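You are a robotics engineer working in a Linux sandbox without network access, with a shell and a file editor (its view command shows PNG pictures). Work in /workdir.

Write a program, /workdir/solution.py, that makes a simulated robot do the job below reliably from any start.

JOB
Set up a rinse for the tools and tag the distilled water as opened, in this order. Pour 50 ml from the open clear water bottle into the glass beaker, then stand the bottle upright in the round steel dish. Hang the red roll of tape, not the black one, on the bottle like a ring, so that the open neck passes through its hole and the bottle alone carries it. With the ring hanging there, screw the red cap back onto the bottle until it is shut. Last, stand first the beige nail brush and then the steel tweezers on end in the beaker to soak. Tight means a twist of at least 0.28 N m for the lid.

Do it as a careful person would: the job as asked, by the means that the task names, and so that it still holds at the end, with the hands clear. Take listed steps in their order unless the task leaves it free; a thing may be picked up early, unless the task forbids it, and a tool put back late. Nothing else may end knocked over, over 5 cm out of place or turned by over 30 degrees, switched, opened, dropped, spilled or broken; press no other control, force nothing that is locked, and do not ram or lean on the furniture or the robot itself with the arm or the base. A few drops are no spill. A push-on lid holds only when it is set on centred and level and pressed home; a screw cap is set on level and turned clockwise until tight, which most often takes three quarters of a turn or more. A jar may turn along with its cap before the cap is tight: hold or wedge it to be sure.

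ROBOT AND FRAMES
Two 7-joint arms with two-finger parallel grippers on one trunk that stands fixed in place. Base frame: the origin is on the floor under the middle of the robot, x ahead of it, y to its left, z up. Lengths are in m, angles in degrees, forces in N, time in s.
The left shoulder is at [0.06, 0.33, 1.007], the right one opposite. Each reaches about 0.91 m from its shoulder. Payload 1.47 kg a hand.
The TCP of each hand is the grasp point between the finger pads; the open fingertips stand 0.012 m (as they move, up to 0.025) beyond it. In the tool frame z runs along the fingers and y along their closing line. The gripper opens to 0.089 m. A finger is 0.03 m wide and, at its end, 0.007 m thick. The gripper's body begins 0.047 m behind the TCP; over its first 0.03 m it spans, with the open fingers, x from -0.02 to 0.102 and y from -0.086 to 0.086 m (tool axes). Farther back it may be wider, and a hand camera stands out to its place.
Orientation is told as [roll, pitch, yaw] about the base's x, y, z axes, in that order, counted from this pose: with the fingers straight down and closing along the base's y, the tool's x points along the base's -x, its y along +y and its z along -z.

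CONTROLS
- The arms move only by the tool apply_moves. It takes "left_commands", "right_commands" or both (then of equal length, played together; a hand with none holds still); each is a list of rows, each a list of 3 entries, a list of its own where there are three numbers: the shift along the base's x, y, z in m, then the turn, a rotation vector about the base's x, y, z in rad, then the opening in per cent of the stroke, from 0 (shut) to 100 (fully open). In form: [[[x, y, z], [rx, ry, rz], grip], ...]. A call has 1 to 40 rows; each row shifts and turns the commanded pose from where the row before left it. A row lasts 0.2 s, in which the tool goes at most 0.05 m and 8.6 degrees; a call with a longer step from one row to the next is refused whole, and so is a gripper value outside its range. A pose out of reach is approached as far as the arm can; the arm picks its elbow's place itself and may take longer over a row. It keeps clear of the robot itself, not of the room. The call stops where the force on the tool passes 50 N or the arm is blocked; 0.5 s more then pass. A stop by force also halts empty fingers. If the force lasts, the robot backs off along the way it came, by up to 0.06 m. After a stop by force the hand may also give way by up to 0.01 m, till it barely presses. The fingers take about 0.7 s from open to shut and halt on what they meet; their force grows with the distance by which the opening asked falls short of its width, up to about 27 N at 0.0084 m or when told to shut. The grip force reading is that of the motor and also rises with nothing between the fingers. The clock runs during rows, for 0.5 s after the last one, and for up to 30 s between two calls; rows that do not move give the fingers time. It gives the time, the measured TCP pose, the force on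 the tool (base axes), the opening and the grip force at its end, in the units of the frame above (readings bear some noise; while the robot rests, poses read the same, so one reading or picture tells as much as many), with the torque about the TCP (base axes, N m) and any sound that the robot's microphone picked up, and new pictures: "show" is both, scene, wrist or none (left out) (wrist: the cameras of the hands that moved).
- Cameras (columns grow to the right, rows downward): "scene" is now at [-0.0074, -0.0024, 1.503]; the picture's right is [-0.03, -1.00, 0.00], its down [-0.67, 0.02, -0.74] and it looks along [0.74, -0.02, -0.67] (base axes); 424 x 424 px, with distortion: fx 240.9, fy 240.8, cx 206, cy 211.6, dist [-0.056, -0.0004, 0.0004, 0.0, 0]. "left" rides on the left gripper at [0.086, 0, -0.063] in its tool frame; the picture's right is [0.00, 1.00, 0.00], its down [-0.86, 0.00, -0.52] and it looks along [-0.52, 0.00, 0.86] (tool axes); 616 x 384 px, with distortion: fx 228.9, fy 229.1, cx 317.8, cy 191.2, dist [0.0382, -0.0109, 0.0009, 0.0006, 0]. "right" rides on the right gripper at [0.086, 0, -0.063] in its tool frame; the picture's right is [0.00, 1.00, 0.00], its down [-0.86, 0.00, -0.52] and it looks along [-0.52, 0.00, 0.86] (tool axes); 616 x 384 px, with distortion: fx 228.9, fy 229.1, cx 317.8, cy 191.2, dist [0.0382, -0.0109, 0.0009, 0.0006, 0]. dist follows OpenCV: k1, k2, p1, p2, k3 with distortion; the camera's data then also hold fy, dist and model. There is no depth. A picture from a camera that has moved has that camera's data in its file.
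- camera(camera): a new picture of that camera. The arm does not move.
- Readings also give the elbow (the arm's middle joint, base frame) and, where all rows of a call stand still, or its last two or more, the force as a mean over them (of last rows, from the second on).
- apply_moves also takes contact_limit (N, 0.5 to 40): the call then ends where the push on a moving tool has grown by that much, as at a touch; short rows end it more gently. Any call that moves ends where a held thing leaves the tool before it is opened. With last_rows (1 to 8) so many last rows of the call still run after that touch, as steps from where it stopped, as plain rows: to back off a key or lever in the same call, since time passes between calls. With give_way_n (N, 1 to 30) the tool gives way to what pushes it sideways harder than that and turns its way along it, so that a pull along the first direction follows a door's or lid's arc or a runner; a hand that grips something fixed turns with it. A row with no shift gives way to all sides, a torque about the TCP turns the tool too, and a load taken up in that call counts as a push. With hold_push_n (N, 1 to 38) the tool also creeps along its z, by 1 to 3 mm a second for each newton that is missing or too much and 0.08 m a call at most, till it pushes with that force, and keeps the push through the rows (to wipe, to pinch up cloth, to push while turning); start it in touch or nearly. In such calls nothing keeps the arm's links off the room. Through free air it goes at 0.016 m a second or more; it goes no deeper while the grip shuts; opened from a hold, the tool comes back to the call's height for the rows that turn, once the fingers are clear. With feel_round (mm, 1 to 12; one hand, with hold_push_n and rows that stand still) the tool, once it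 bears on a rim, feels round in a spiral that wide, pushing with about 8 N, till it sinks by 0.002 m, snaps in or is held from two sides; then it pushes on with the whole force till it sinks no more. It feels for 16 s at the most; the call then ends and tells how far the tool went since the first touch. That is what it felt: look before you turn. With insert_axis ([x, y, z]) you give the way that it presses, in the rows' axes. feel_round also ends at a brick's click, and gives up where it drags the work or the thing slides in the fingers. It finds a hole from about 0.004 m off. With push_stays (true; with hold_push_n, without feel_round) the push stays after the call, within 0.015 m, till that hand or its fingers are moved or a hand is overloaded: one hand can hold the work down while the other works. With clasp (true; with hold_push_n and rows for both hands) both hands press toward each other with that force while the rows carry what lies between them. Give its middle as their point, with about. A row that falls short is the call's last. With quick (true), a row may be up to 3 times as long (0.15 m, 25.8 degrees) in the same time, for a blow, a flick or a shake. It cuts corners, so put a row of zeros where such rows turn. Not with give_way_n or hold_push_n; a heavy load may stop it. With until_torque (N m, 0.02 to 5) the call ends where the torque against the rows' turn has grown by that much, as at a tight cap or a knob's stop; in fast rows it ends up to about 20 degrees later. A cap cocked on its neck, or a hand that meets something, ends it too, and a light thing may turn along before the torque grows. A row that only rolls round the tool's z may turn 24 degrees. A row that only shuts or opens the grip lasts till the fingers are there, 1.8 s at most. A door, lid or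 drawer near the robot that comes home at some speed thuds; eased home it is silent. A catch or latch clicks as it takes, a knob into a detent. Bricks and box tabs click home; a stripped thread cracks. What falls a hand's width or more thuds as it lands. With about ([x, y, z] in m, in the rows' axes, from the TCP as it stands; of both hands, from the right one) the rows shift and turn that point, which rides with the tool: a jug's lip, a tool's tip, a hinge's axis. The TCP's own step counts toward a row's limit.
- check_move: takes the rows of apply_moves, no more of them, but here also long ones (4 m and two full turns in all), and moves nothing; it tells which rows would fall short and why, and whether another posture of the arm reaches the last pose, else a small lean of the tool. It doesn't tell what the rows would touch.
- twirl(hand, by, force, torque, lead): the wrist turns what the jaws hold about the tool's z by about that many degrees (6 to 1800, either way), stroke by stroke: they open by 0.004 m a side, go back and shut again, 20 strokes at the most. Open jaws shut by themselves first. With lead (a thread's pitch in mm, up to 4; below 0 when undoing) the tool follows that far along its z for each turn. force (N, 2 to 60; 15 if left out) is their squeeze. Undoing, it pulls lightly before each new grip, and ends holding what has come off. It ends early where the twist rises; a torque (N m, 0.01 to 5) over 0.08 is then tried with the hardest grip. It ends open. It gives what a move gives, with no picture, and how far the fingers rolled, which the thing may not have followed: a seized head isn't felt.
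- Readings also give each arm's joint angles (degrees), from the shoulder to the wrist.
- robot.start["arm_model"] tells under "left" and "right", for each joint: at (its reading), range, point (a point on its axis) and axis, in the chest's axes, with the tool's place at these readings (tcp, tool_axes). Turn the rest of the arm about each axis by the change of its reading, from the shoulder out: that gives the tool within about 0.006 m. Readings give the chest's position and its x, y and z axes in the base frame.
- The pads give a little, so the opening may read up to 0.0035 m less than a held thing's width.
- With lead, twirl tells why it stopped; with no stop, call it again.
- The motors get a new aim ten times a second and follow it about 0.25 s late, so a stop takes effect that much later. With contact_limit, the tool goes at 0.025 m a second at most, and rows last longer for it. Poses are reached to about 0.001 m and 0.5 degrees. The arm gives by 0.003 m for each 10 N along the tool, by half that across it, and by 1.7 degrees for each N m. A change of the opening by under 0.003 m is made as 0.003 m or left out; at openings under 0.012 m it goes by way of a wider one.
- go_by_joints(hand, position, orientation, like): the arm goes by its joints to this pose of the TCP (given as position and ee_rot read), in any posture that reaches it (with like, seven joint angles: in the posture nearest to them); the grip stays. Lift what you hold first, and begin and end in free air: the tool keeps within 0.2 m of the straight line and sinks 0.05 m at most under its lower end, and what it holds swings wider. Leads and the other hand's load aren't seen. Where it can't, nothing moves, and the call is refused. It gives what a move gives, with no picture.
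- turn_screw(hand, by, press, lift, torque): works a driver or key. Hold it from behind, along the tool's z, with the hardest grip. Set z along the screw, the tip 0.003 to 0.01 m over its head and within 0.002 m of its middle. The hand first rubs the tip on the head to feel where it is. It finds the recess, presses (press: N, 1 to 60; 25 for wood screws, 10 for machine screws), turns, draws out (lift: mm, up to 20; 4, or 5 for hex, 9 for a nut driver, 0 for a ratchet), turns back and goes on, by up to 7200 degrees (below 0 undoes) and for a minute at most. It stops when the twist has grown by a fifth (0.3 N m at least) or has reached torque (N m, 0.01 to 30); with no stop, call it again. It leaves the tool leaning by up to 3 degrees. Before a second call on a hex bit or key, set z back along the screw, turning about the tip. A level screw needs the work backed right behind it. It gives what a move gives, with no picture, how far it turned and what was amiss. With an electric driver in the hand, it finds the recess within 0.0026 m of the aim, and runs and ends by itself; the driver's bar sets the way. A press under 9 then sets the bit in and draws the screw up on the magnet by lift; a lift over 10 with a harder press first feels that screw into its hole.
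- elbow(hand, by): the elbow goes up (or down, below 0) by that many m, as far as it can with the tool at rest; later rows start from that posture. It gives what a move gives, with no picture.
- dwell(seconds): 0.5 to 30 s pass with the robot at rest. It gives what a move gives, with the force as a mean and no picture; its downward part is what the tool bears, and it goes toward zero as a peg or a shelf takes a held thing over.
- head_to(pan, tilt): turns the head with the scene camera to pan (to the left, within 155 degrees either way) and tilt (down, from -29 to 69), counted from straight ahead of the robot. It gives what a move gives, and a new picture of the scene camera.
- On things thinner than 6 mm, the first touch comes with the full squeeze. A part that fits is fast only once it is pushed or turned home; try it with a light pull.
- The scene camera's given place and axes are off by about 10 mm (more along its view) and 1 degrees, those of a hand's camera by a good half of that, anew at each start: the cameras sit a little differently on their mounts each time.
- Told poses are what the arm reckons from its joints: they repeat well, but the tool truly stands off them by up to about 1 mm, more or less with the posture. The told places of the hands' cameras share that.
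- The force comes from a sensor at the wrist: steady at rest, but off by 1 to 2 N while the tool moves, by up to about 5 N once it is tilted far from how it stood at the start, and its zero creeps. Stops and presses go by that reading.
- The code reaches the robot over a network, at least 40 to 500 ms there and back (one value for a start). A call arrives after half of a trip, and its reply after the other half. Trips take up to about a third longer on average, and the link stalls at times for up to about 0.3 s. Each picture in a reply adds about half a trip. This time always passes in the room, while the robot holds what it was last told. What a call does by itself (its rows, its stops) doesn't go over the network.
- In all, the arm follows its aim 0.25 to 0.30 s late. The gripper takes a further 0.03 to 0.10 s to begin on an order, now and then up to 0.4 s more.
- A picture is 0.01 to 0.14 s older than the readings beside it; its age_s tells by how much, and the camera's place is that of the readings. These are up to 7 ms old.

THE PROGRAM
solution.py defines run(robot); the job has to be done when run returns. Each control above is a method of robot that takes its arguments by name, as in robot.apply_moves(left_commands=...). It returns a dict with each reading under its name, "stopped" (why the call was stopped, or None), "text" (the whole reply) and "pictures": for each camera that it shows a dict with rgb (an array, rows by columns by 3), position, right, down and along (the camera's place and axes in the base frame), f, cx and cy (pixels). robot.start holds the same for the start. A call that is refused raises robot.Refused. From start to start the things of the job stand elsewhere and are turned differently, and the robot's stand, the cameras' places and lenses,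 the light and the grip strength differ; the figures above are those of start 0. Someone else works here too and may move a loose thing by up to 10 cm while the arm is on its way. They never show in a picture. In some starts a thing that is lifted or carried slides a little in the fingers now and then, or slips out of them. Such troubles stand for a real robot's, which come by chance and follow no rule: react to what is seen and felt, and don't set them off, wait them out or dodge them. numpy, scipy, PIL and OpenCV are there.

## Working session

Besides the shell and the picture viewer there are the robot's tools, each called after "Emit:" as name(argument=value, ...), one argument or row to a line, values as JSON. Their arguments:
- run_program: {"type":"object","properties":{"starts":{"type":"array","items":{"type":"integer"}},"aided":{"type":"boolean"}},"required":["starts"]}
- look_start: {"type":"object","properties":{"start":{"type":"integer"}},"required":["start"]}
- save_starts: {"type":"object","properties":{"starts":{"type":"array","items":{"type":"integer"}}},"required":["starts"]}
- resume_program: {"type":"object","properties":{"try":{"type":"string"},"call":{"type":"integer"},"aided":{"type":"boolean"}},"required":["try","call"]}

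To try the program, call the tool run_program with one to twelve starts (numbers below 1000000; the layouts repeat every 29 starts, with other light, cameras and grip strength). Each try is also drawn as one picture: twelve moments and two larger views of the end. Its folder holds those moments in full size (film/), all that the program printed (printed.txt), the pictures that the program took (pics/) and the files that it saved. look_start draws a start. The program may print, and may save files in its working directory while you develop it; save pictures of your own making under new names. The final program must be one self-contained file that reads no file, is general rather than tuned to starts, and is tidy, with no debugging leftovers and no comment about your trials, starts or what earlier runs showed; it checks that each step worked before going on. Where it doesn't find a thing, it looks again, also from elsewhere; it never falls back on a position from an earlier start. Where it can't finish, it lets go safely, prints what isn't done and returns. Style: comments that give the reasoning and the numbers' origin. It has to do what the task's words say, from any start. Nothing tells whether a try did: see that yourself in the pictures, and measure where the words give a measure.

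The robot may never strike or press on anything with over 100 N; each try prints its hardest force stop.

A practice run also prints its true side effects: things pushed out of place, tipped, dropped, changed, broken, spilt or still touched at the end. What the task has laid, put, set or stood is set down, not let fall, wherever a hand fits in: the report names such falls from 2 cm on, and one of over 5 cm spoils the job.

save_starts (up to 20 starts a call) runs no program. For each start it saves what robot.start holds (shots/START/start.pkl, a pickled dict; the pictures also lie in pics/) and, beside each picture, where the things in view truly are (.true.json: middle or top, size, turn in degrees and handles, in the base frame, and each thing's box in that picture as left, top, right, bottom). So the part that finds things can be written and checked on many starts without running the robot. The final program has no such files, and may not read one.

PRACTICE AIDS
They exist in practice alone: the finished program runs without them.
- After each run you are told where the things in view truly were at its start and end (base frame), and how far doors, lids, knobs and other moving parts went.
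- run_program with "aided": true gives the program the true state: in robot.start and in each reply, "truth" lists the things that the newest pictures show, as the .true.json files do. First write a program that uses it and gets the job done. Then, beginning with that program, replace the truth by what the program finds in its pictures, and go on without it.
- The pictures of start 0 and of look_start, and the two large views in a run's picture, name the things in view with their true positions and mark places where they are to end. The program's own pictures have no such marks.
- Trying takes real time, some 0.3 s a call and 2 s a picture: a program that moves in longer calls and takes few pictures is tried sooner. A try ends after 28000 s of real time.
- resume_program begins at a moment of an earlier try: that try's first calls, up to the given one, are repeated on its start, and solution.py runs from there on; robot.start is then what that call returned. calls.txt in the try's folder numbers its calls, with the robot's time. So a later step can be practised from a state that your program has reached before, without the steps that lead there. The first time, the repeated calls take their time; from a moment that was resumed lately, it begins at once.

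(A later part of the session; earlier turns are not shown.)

```bash
cd /workdir; ls; ls runs | tail -15; cat src/f_job.py
```

```text
build.sh
dev
pics
runs
shots
solution.py
src
start0
tab.py
v
029_start331
029_start332
029_start333
030_start325
030_start334
030_start335
030_start336
030_start337
030_start338
030_start339
030_start340
030_start341
030_start342
030_start343
030_start344

# ------------------------------------------------------------------------------------- pouring

AMOUNT = 50.0                # ml
ENOUGH = AMOUNT - 2          # as the shortest run lets out about 4 ml
ML = 0.00981                 # what a millilitre of water weighs
EMPTY_BOTTLE = 0.5           # N; with it, the model below has 2.25 N begin to run at 92 degrees
RISE = 0.000298              # of the water for each ml: the beaker's 25 ml marks are 7.45 mm apart
FIRST_SEEN = 3.0             # ml; a thinner film shows only as a few glints
WATER = replace(BEAKER, outlines=[Outline(circle(0.0327, 0, 60), 'redness', -0.008)])


def first_drop(weight):
    """The tilt at which a bottle of this weight begins to run: where its water reaches the lip."""
    heights, step = np.linspace(0.003, BOTTLE_H, 120, retstep=True)
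    radii = np.interp(heights, [SHOULDER_H, NECK_H], [BOTTLE_R - 0.001, MOUTH_R - 0.003])
    tilts = np.arange(110, 30, -0.5)
    level = radii[-1] - (BOTTLE_H - heights) / np.tan(np.radians(tilts))[:, None]
    level = np.clip(level / radii, -1, 1)
    kept = (radii ** 2 * (np.arccos(level) - level * np.sqrt(1 - level ** 2))).sum(1) * step * 1e6
    return np.interp((weight - EMPTY_BOTTLE) / ML, kept, tilts)


def gauge(view, beaker):
    """The ml in the beaker, read from the height of the water's greenish surface; or None.

    The error in the beaker's place shifts all readings from one viewpoint alike, by some 3 ml.
    The surface has a redness 0.03 to 0.04 below that of its surroundings, the dry floor 0.018 at most.
    """
    facing = pose(beaker[:3, 3], turn(UP, bearing(beaker[:3, 3] - view.camera[:3, 3])))
    spread = np.array([0, 0.004, 0.01, 0, 0, 0])
    surface, support = max((fit(WATER, [view], shifted(facing, height * UP), spread)
                            for height in (0.006, 0.013, 0.02)), key=lambda fitted: fitted[1])
    inside, outside = (np.median(sample(view.redness, view.project(apply(surface, circle(radius)))))
                       for radius in (0.026, 0.042))
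    if support < 0.65 or outside - inside < 0.023:
        return None
    return (surface[2, 3] - beaker[2, 3] - BEAKER_FLOOR) / RISE


def likelihood(error, spread):
    """Near to a normal density, but with tails that a stray reading cannot empty."""
    return (1 + (error / spread) ** 2 / 6) ** -3.5


class Stream:
    """How much has run out: many guesses at how the bottle runs, weighed against what is measured.

    As gauged on this bottle, each degree beyond the first drop lets out 30 ml in the end, and
    what is still to come falls off with a time constant of 5.6 s.
    """
    PER_DEGREE, FADE = 30, 5.6

    def __init__(self, onset):
        self.chance = np.random.default_rng(0)
        off, (a, b) = self.chance.uniform(-3, 3, 40000), self.chance.normal(size=(2, 40000))
        self.onset, self.weights = onset + off, likelihood(off, 0.35)
        self.per_degree, self.fade = self.PER_DEGREE * np.exp(0.1 * a), self.FADE * np.exp(0.15 * b)
        self.out = np.zeros(len(off))
        self.gauge_error = None  # of the readings from the present viewpoint

    def mean(self, values):
        return np.average(values, weights=self.weights)

    @property
    def amount(self):
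        return self.mean(self.out)

    def to_come(self, tilt):
        return np.maximum(self.per_degree * (tilt - self.onset) - self.out, 0)

    def tilt_for(self, more):
        """The tilt that would let out so much more in the end."""
        return self.mean(self.onset + (self.out + more) / self.per_degree)

    def seconds_for(self, more, tilt):
        return -self.FADE * np.log(1 - more / max(self.mean(self.to_come(tilt)), 1.2 * more))

    def ran(self, tilt, seconds):
        self.out += self.to_come(tilt) * (1 - np.exp(-seconds / self.fade))
        self.onset += self.chance.normal(0, 0.07, len(self.onset))       # the bottle shifts in the pads

    def weighed(self, loss):
        self.weights *= likelihood(loss - self.out, 5)

    def gauged(self, reading):
        """The first reading comes soon after the last dry one, which brackets the gauge's error."""
        too_little = 1 - ramp(self.out, FIRST_SEEN - 2, FIRST_SEEN + 2)
        if reading is None:
            self.weights *= too_little + 0.2                             # or the picture was poor
            return
        if self.gauge_error is None:
            self.weights *= (1.01 - too_little) * likelihood(reading - self.out, 3.5)
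            self.gauge_error = np.clip(reading - self.amount, -10, 10)
        else:
            self.weights *= likelihood(reading - self.gauge_error - self.out, 1.5)
        self.out[:] = reading - self.gauge_error


# ------------------------------------------------------------------------------------- the job

HOLD_H = 0.11                    # where the bottle is held for its cap, clear of the other hand
RING_H = 0.202                   # the tape's underside, once it rests on the bottle's shoulder
CAP_SET_H = 0.227                # the cap's rim, once it is set on the thread


class Job(Cell):
    """The steps. Each can be begun again after a Trouble, and then does what is still missing."""

    def __init__(self, robot):
        super().__init__(robot)
        self.stream = None       # what is known of the water that has run out
        self.tare = 0.0          # what the right hand weighs when it is empty
        self.brush = None        # how it stands, in the beaker's axes
        self.gap = None          # from the beaker's axis to the room beside the brush

    def dish_poses(self, azimuth):
        """With the bottle over the dish, where its foot clears the beaker too, and down in it."""
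        hand, dish = self.right, self.where(DISH)
        down = pose(dish[:3, 3] + DISH_FLOOR * UP, hand.upright(2, azimuth))
        return hand.carrying(at_height(down, BENCH + BEAKER_H + 0.02)), hand.carrying(down)

    def within_reach(self, dish):
        """The nearest place in which the right hand can stand the bottle and the left one cap it.

        The distances from the shoulders are 2.5 cm less than the arms' models allow for that.
        """
        for hand, reach in ((self.right, 0.875), (self.left, 0.62)):
            out = (dish[:3, 3] - hand.arm.points[0]) * [1, 1, 0]
            dish = shifted(dish, -unit(out) * max(np.linalg.norm(out) - reach, 0))
        return dish

    def draw_dish_near(self):
        """If the dish is out of reach, the left hand hooks its shut fingers in and draws it back."""
        hand, dish = self.left, self.where(DISH)
        pull = difference(dish, self.within_reach(dish))[0]
        if np.linalg.norm(pull) < 0.018:
            return
        with suppress(NoWay):
            self.park(self.right)
        options = []
        for yaw, pitch in product(range(0, 360, 30), (0, 20, -20)):
            tips = pose(dish[:3, 3] + (DISH_FLOOR + 0.012) * UP, from_angles([0, pitch, yaw]))
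            tool = shifted(backed(tips, tip_reach(0)), 0.025 * unit(pull))
            end = shifted(tool, pull + 0.027 * unit(pull))       # they meet the wall 0.052 from its middle
            options.append(Option([Leg(backed(tool, 0.09), 0)] + [
                Leg(p, 0, near=(DISH,)) for p in (tool, end, shifted(end, 0.08 * UP - 0.02 * unit(pull)))],
                abs(pitch) / 50))
        over, down, end, out = (leg.tool for leg in self.go(hand, options, 'to the dish').legs)
        self.confirm(DISH, hand.look())
        hand.way_out = [over]
        if hand.touch(down, step=0.005) > 0.004:
            raise Trouble('the fingers met something on their way into the dish')
        hand.way_out = [out]
        hand.move(end, step=0.008)
        self.places[DISH] = shifted(dish, pull)

    def take_bottle(self):
        hand = self.right
        if hand.holds is BOTTLE:
            return
        bottle, dish = self.where(BOTTLE), self.within_reach(self.where(DISH))

        def then(tool):
            # The posture cannot be changed later, so it has to allow the pour and the dish too.
            lifted = shifted(tool, 0.13 * UP)
            over = pose([*dish[:2, 3], lifted[2, 3]],
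                        axes_from(heading(bearing(dish[:3, 3] - hand.arm.points[0]) + 5), UP))
            return [Leg(p, 0.07, near=(BOTTLE,))
                    for p in (lifted, lifted @ pose(axes=turn(UP, 105)), lifted, over)]

        self.reach_for(hand, BOTTLE, side_grasps(GRASP_H, bearing(bottle[:3, 3] - hand.arm.points[0])),
                       then)
        self.tare = hand.weight()
        self.lift(hand, BOTTLE)

    def spout(self, azimuth, tilt, back=0.0):
        """The tool's pose that holds the bottle at this tilt, with its lip over the beaker.

        The heights keep the bottle's side 2 cm from the rim. Drawn back, the hand is higher than the
        beaker; the camera sees all of the rim from 8 cm back, and the water too from 16 cm.
        """
        hand, along, right = self.right, heading(azimuth), heading(azimuth - 90)
        roll = turn(along, tilt)
        height = np.interp(tilt, [0, 45, 70, 80, 90], [0.27, 0.19, 0.06, 0.035, 0.022])
        lip = self.where(BEAKER)[:3, 3] + (BEAKER_H + height) * UP - 0.005 * right
        if back:
            lip += 0.03 * right - back * along + np.interp(tilt, [45, 70], [0, 0.065]) * UP
        return hand.carrying(pose(lip - roll @ (BOTTLE_H * UP + MOUTH_R * right),
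                                  roll @ hand.upright(2, azimuth)))

    def pour(self):
        hand = self.right
        self.take_bottle()
        onset = first_drop(hand.weight() - self.tare)
        self.stream = self.stream or Stream(onset)
        self.where(BEAKER)
        self.park(self.left)
        rest = onset - 3 - 0.15 * abs(onset - 92)       # the model is surest near 92 degrees
        steep = min(70, rest - 10)

        def lead_in(azimuth):
            return [self.spout(azimuth, tilt, 0.08) for tilt in (0, steep * 0.65, steep)]

        options = []
        for azimuth in range(-30, 81, 10):
            legs = [hand.leg(tool) for tool in lead_in(azimuth) + [self.spout(azimuth, steep, 0.16)]]
            legs += [hand.leg(self.spout(azimuth, tilt), (BEAKER,)) for tilt in (steep, onset + 6)]
            options.append(Option(legs, abs(azimuth - 15) / 100, azimuth))
        azimuth = self.go(hand, options, 'to the beaker').note
        hand.way_out = lead_in(azimuth)[::-1]
        hand.move(*lead_in(azimuth)[1:], step=0.03, degrees=6)
        self.confirm(BEAKER, hand.look(), trust=0.4)
        self.fill(azimuth, (steep, (steep + rest) / 2, rest))
        print(f'poured {self.stream.amount:.0f} ml')
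        hand.back_out()

    def fill(self, azimuth, tilts):
        """Let out a little at a time, and draw back in between to see how high the water stands."""
        hand, stream, way_out = self.right, self.stream, self.right.way_out
        beaker, viewpoint = self.places[BEAKER], self.spout(azimuth, tilts[0], 0.16)
        stream.gauge_error, full = None, None
        for _ in range(15):
            hand.move(viewpoint, step=0.025)
            hand.way_out = way_out
            view = hand.look()
            self.glance(view)
            stream.gauged(gauge(view, beaker))
            if stream.amount > ENOUGH:
                return
            hand.way_out = [self.spout(azimuth, tilts[0])] + way_out
            hand.move(*(self.spout(azimuth, tilt) for tilt in tilts), step=0.02, degrees=3)
            weight = hand.weight()
            full = full or weight + stream.amount * ML
            stream.weighed((full - weight) / ML)
            self.confirm(BEAKER, hand.look(), trust=0)
            hand.move(self.spout(azimuth, tilts[-1]))
            # Sips until the water shows; then four fifths of what is missing, as a run may give more.
            unseen = stream.gauge_error is None and stream.amount < 10
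            if stream.amount < ENOUGH:
                self.let_run(azimuth, tilts[-1], 2.5 if unseen else 0.8 * (AMOUNT - stream.amount))
            hand.move(*(self.spout(azimuth, tilt) for tilt in tilts[-2::-1]), step=0.02, degrees=4)
        raise Trouble('no more water comes out of the bottle')

    def let_run(self, azimuth, rest, more):
        """Tilt as if for 8 ml more than is wanted, and back to `rest` in time.

        The wrist misses a tilt by up to 0.3 degrees, so the time follows from the tilt as it reads.
        Going back at once leaves the water 1.3 s, and each row that stands still 0.2 s more.
        """
        hand, stream = self.right, self.stream
        hand.move(self.spout(azimuth, stream.tilt_for(more + 8)), degrees=3)
        tilt, began = lean(hand.thing), self.readings['t']
        still = max(round((stream.seconds_for(more, tilt) - 1.3) / 0.2), 0)
        hand.move(*[hand.tool] * still, self.spout(azimuth, rest), degrees=3)
        stream.ran(tilt, self.readings['t'] - began)

    def stand_bottle(self):
        if BOTTLE not in self.delivered:
            self.set_in_dish()

        def seen(view):
            views = [self.clear_view(v) for v in (view, self.left.look())]
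            place = track(BOTTLE, views, self.places[BOTTLE])
            if place is not None:
                self.places[BOTTLE] = place
            return place is not None

        self.verify(BOTTLE, self.right, shifted(self.where(BOTTLE), SHOULDER_H * UP), seen,
                    'the bottle is not standing in the dish')
        if apart(self.places[BOTTLE], self.places[DISH]) > DISH_FLOOR_R - BOTTLE_R:
            self.delivered.discard(BOTTLE)
            raise Trouble('the bottle is not standing on the flat of the dish')

    def set_in_dish(self):
        """The bottle hides the dish from its own hand, so the other hand's camera guides it."""
        hand = self.right
        self.take_bottle()
        self.draw_dish_near()
        self.park(self.left)
        options = []
        for azimuth in range(0, 91, 10):
            over, down = self.dish_poses(azimuth)
            legs = [hand.leg(over), hand.leg(down, (DISH,)), Leg(backed(down, 0.13), STROKE, near=(DISH,))]
            options.append(Option(legs, abs(azimuth - 42) / 100, azimuth))
        azimuth = self.go(hand, options, 'to the dish').note
        self.confirm(DISH, self.watch(self.left, self.places[DISH][:3, 3] + DISH_H * UP))
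        hand.look()
        over, down = self.dish_poses(azimuth)
        hand.way_out = [over]
        hand.move(shifted(down, (DISH_H - DISH_FLOOR + 0.012) * UP), step=0.025)
        self.confirm(DISH, self.left.look())
        hand.look()
        short = hand.touch(shifted(self.dish_poses(azimuth)[1], -0.012 * UP), step=0.004)
        if not 0.002 < short < 0.022:
            raise Trouble('the bottle did not meet the floor of the dish')
        self.places[BOTTLE] = pose([*hand.thing[:2, 3], BENCH + DISH_FLOOR])
        self.deliver(hand, STROKE, backed(hand.tool, 0.13))

    def deliver(self, hand, opening, *way_out):
        self.delivered.add(hand.holds)
        hand.way_out = list(way_out)
        hand.release(opening)
        hand.back_out()

    def on_neck(self, azimuth, height, back=0.0):
        """The left tool's pose with its load on the bottle's axis; `back` is away from the camera."""
        hand, bottle = self.left, self.places[BOTTLE]
        return hand.carrying(pose(bottle[:3, 3] + height * UP - back * heading(azimuth),
                                  hand.upright(0, azimuth)))

    def bring_to_neck(self, lowest, roll=0):
        """Bring the left hand's load over the neck, with the camera looking straight down on it."""
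        hand, options = self.left, []
        for azimuth in range(0, 360, 15):
            over = self.on_neck(azimuth, BOTTLE_H + 0.025)
            legs = [hand.leg(self.on_neck(azimuth, BOTTLE_H + 0.04, 0.05))]
            legs += [hand.leg(over @ pose(axes=turn(UP, a)), (BOTTLE,)) for a in (-roll, roll, 0)]
            options.append(Option(legs + [hand.leg(self.on_neck(azimuth, lowest), (BOTTLE,))], 0, azimuth))
        return self.go(hand, options, 'to the neck').note

    def lower_on_neck(self, azimuth, seat):
        """Lower the load over the neck until it rests. Returns how far above its seat that is."""
        hand = self.left
        hand.move(self.on_neck(azimuth, BOTTLE_H + 0.009), step=0.02)
        hand.way_out = [shifted(hand.tool, 0.03 * UP)]
        hand.look()
        hand.move(self.on_neck(azimuth, BOTTLE_H + 0.004))
        return hand.touch(self.on_neck(azimuth, seat - 0.008)) - 0.008

    def hang_tape(self):
        hand = self.left
        if TAPE not in self.delivered:
            self.where(BOTTLE)
            self.set_upright(hand, TAPE)
            self.take(hand, TAPE, top_grasps(TAPE, 0.005))
            azimuth = self.bring_to_neck(RING_H)
            self.confirm(BOTTLE, hand.look())
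            if abs(self.lower_on_neck(azimuth, RING_H)) > 0.007:
                raise Trouble('the tape did not come down on the shoulder of the bottle')
            self.deliver(hand, STROKE, self.on_neck(azimuth, BOTTLE_H + 0.025),
                         self.on_neck(azimuth, BOTTLE_H + 0.04, 0.05))
        self.verify(TAPE, hand, shifted(self.places[BOTTLE], RING_H * UP), self.see_ring,
                    'the tape is not hanging on the bottle')

    def see_ring(self, view):
        """Whether the tape hangs on the bottle. It marks the neck too, to within its 3 mm of play."""
        before = self.places[BOTTLE]
        ring = track(TAPE, [self.clear_view(view)], shifted(before, RING_H * UP))
        if ring is not None:
            self.places[BOTTLE] = shifted(ring, -RING_H * UP)
            if apart(ring, before) > MOVED:
                raise Trouble('the bottle had been moved')
        return ring is not None

    def screw_cap(self):
        hand, helper = self.left, self.right
        if CAP in self.delivered:
            return
        self.set_upright(hand, CAP)
        self.take(hand, CAP, top_grasps(CAP, 0.009))
        azimuth = self.bring_to_neck(CAP_SET_H, roll=60)
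        if not self.see_ring(hand.look()):
            raise Trouble('the ring is no longer to be seen on the bottle')
        self.hold_bottle()
        self.see_ring(hand.look())                # the fingers draw the bottle to their middle
        if self.lower_on_neck(azimuth, CAP_SET_H) > 0.008:
            hand.play(rows_through([hand.tool] * 3, 0), hold_push_n=5, feel_round=4)
        if abs(hand.thing[2, 3] - self.places[BOTTLE][2, 3] - CAP_SET_H) > 0.007:
            raise Trouble('the cap did not come down on the thread')
        self.tighten()
        self.deliver(hand, GRIPS[CAP].opening, *hand.way_out)
        helper.release(STROKE)
        helper.back_out()

    def tighten(self):
        """Turn the cap until it resists with 0.4 N m, safely above the 0.28 that count as tight.

        That takes about three quarters of a turn. A cap that is cocked on its thread resists much
        sooner, and is taken off again.
        """
        hand, turned = self.left, dict(hand='left', force=25)
        reply = hand.command('twirl', by=900, torque=0.4, lead=3, **turned)
        if 'torque' not in (reply['stopped'] or '') or abs(reply['fingers rolled']) < 180:
            hand.command('twirl', by=-540, torque=0.6, lead=-3, **turned)
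            raise Trouble('the cap did not screw down tight')

    def hold_bottle(self):
        hand = self.right
        options = [Option([Leg(backed(tool, 0.13, 0.03), STROKE),
                           Leg(tool, STROKE, near=(BOTTLE,))], cost, grasp)
                   for cost, grasp in side_grasps(HOLD_H, 42) for tool in [self.places[BOTTLE] @ grasp]]
        grasp = self.go(hand, options, 'to the bottle').note
        hand.way_out = [backed(self.places[BOTTLE] @ grasp, 0.11), hand.tool]
        self.see_ring(self.left.look())
        hand.move(backed(self.places[BOTTLE] @ grasp, 0.07), step=0.03)
        if hand.touch(self.places[BOTTLE] @ grasp, force=3, step=0.005) > 0.004:
            raise Trouble('the fingers met something on their way to the bottle')
        hand.seize(BOTTLE)

    def on_end(self, size, azimuth, offset, height):
        """The right tool's pose with its load upended, the free end this far over the beaker's floor."""
        hand = self.right
        free = -np.sign(inverse(hand.grasp)[0, 3])
        axes = axes_from(heading(azimuth), -free * UP)
        end = self.places[BEAKER][:3, 3] + offset + (BEAKER_FLOOR + height) * UP
        return hand.carrying(pose(end - axes @ [free * size[0] / 2, 0, size[2] / 2], axes))

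    def soak(self, kind, size, grasps, offset, play):
        """Stand a tool in the beaker, `offset(azimuth)` from its axis. Returns the tool's pose."""
        hand, over = self.right, BEAKER_H + 0.015
        self.take(hand, kind, grasps)
        self.where(BEAKER)
        self.park(self.left)
        options = []
        for azimuth in range(0, 360, 20):
            above, inside = (self.on_end(size, azimuth, offset(azimuth), h) for h in (over, 0.01))
            # A camera below the fingers sees all of the rim from a little way back and up; one
            # above them has to look past them.
            shifts = ([0.06 * heading(azimuth) + 0.05 * UP] if above[2, 0] < 0 else
                      [0.09 * heading(azimuth) + side * 0.12 * above[:3, 1] for side in (1, -1)])
            legs = [hand.leg(above), hand.leg(inside, (BEAKER,)),
                    Leg(backed(inside, 0.06, 0.06), hand.width + play, near=(BEAKER,))]
            options += [Option([hand.leg(shifted(above, shift)), *legs], 0, azimuth) for shift in shifts]
        azimuth = self.go(hand, options, 'to the beaker').note
        self.confirm(BEAKER, hand.look(), trust=0.5)
        hand.move(self.on_end(size, azimuth, offset(azimuth), over), step=0.025)
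        hand.way_out = [hand.tool]
        hand.look()
        # The brush is hardly longer than the beaker is deep, so a finger meets the rim while its
        # end is still 1 to 2 cm over the floor. The tweezers reach the floor.
        height = hand.touch(self.on_end(size, azimuth, offset(azimuth), -0.008), step=0.004) - 0.008
        if not -0.007 < height < 0.024:
            raise Trouble(f'the {kind.name} did not come down to the floor of the beaker')
        standing = shifted(hand.thing, -height * UP)
        self.let_go_in_beaker(play)
        return standing

    def let_go_in_beaker(self, play):
        """Open the fingers by `play`. Where they reach into the beaker, they first rise for room."""
        hand, opening = self.right, self.right.width + play
        fingers = placed(hand.tool, finger_spheres(hand.width))
        inside = BENCH + BEAKER_H - (fingers[:, 2] - fingers[:, 3]).min()
        for rise in (0.001 + 0.3 * max(inside, 0), 0.008, 0.008):
            hand.move(shifted(hand.tool, rise * UP))
            hand.move(opening=opening)
            if hand.width > opening - 0.0015:
                break
            hand.move(opening=0)                  # wedged in the rim, they would lift the beaker
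        self.deliver(hand, opening, backed(hand.tool, 0.04, 0.01), backed(hand.tool, 0.06, 0.06))

    def soak_brush(self):
        if NAIL_BRUSH not in self.delivered:
            if not self.right.holds:
                self.where(NAIL_BRUSH)
            ways = [(0.7, 72, -1, 0.024), (0.9, 82, -1, 0.022), (1.1, 92, -1, 0.021)]
            if self.guise(NAIL_BRUSH) is not BRUSH_ON_BACK:    # there, only steep fingers reach its wood
                ways += [(0, 50, 1, 0.027), (0.2, 42, 1, 0.027), (0.2, 60, 1, 0.026)]
            grasps = [(cost, end_grasp(NAIL_BRUSH, BRUSH[0], end, tilt, camera, depth, 0.003))
                      for end in (1, -1) for cost, tilt, camera, depth in ways]
            # Its bristles go near the wall, which leaves room behind its flat back.
            standing = self.soak(NAIL_BRUSH, BRUSH, grasps, lambda azimuth: -0.004 * heading(azimuth),
                                 play=0.0055)
            self.brush = inverse(self.places[BEAKER]) @ standing
        self.verify(NAIL_BRUSH, self.right, shifted(self.where(BEAKER), BEAKER_H * UP), self.see_brush,
                    'the nail brush is not standing in the beaker', from_here=False)

    def see_brush(self, view):
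        """Whether the brush stands in the beaker. Also finds the widest room beside it."""
        beaker = self.confirm(BEAKER, view)
        place, support = fit(self.guise(NAIL_BRUSH), [view], beaker @ self.brush,
                             np.array([0.001, 0.006, 0.006, 0.2, 0.08, 0.08]), slack=0.012)
        if support > 0.4:
            spots = circle(0.022)
            lines = apply(inverse(place) @ beaker, spots[:, None] + np.outer([0.005, BEAKER_H], UP))
            outside = np.maximum(abs(lines - BRUSH[2] / 2 * UP) - BRUSH / 2, 0)
            self.gap = spots[np.argmax(np.linalg.norm(outside, axis=2).min(1))]
        return support > 0.4

    def soak_tweezers(self):
        if STEEL_TWEEZERS not in self.delivered:
            # They lie only 9 mm high, so the fingertips go right down to the bench.
            grasps = [(cost, end_grasp(STEEL_TWEEZERS, TWEEZERS[0], -1, tilt, camera, 0.021, 0.0005))
                      for cost, tilt, camera in ((0, 90, -1), (0.4, 80, -1), (0.6, 100, -1), (1, 70, -1),
                                                 (1.5, 60, 1))]
            self.soak(STEEL_TWEEZERS, TWEEZERS, grasps, lambda azimuth: self.gap, play=0.018)
        # They were felt on the beaker's floor, but hardly show there; on the bench they would.
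        view = self.watch(self.right, self.where(BEAKER)[:3, 3] + BEAKER_H * UP, (0.2, 0.26), 10)
        beaker = self.confirm(BEAKER, view)
        for guise in GUISES[STEEL_TWEEZERS]:
            fallen = find(guise, [view], beaker[:2, 3] + [[-0.16], [0.16]])
            if fallen is not None and apart(fallen, beaker) > 0.06:
                self.delivered.discard(STEEL_TWEEZERS)
                self.lose(STEEL_TWEEZERS, fallen)
                raise Trouble('the tweezers have fallen beside the beaker')

    def clear_hands(self):
        for hand in self.hands:
            self.park(hand)

    def recover(self, regrasp):
        """Bring both hands back into free air. The left goes first, as it works above the right."""
        for hand in self.hands:
            if not hand.holds and hand.opening == 0:
                hand.release(min(hand.width + 0.02, STROKE))
            hand.back_out()
        for hand in self.hands:
            if hand.holds and regrasp:
                self.put_down(hand)


def persist(job, name, step):
    """Try a step up to seven times. A load is taken anew if it is loose, and at every third failure."""
    loose = False
    for failures in range(7):
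        try:
            if failures:
                job.recover(regrasp=loose or failures % 3 == 0)
            loose = False
            step()
            return True
        except Exception as trouble:              # whatever it is, the hands have to be cleared
            loose = loose or isinstance(trouble, Loose)
            print(f'{name}: {trouble}')
    return False


def run(robot):
    job = Job(robot)
    steps = [('look the bench over', job.survey),
             ('pour 50 ml into the beaker', job.pour),
             ('stand the bottle in the dish', job.stand_bottle),
             ('hang the red tape on the bottle', job.hang_tape),
             ('screw the cap on', job.screw_cap),
             ('stand the nail brush in the beaker', job.soak_brush),
             ('stand the tweezers in the beaker', job.soak_tweezers)]
    while steps and persist(job, *steps[0]):
        steps.pop(0)
    persist(job, 'let go', lambda: job.recover(regrasp=True))
    persist(job, 'take the hands away', job.clear_hands)
    print('not done: ' + '; '.join(name for name, _ in steps) if steps else 'done')
```

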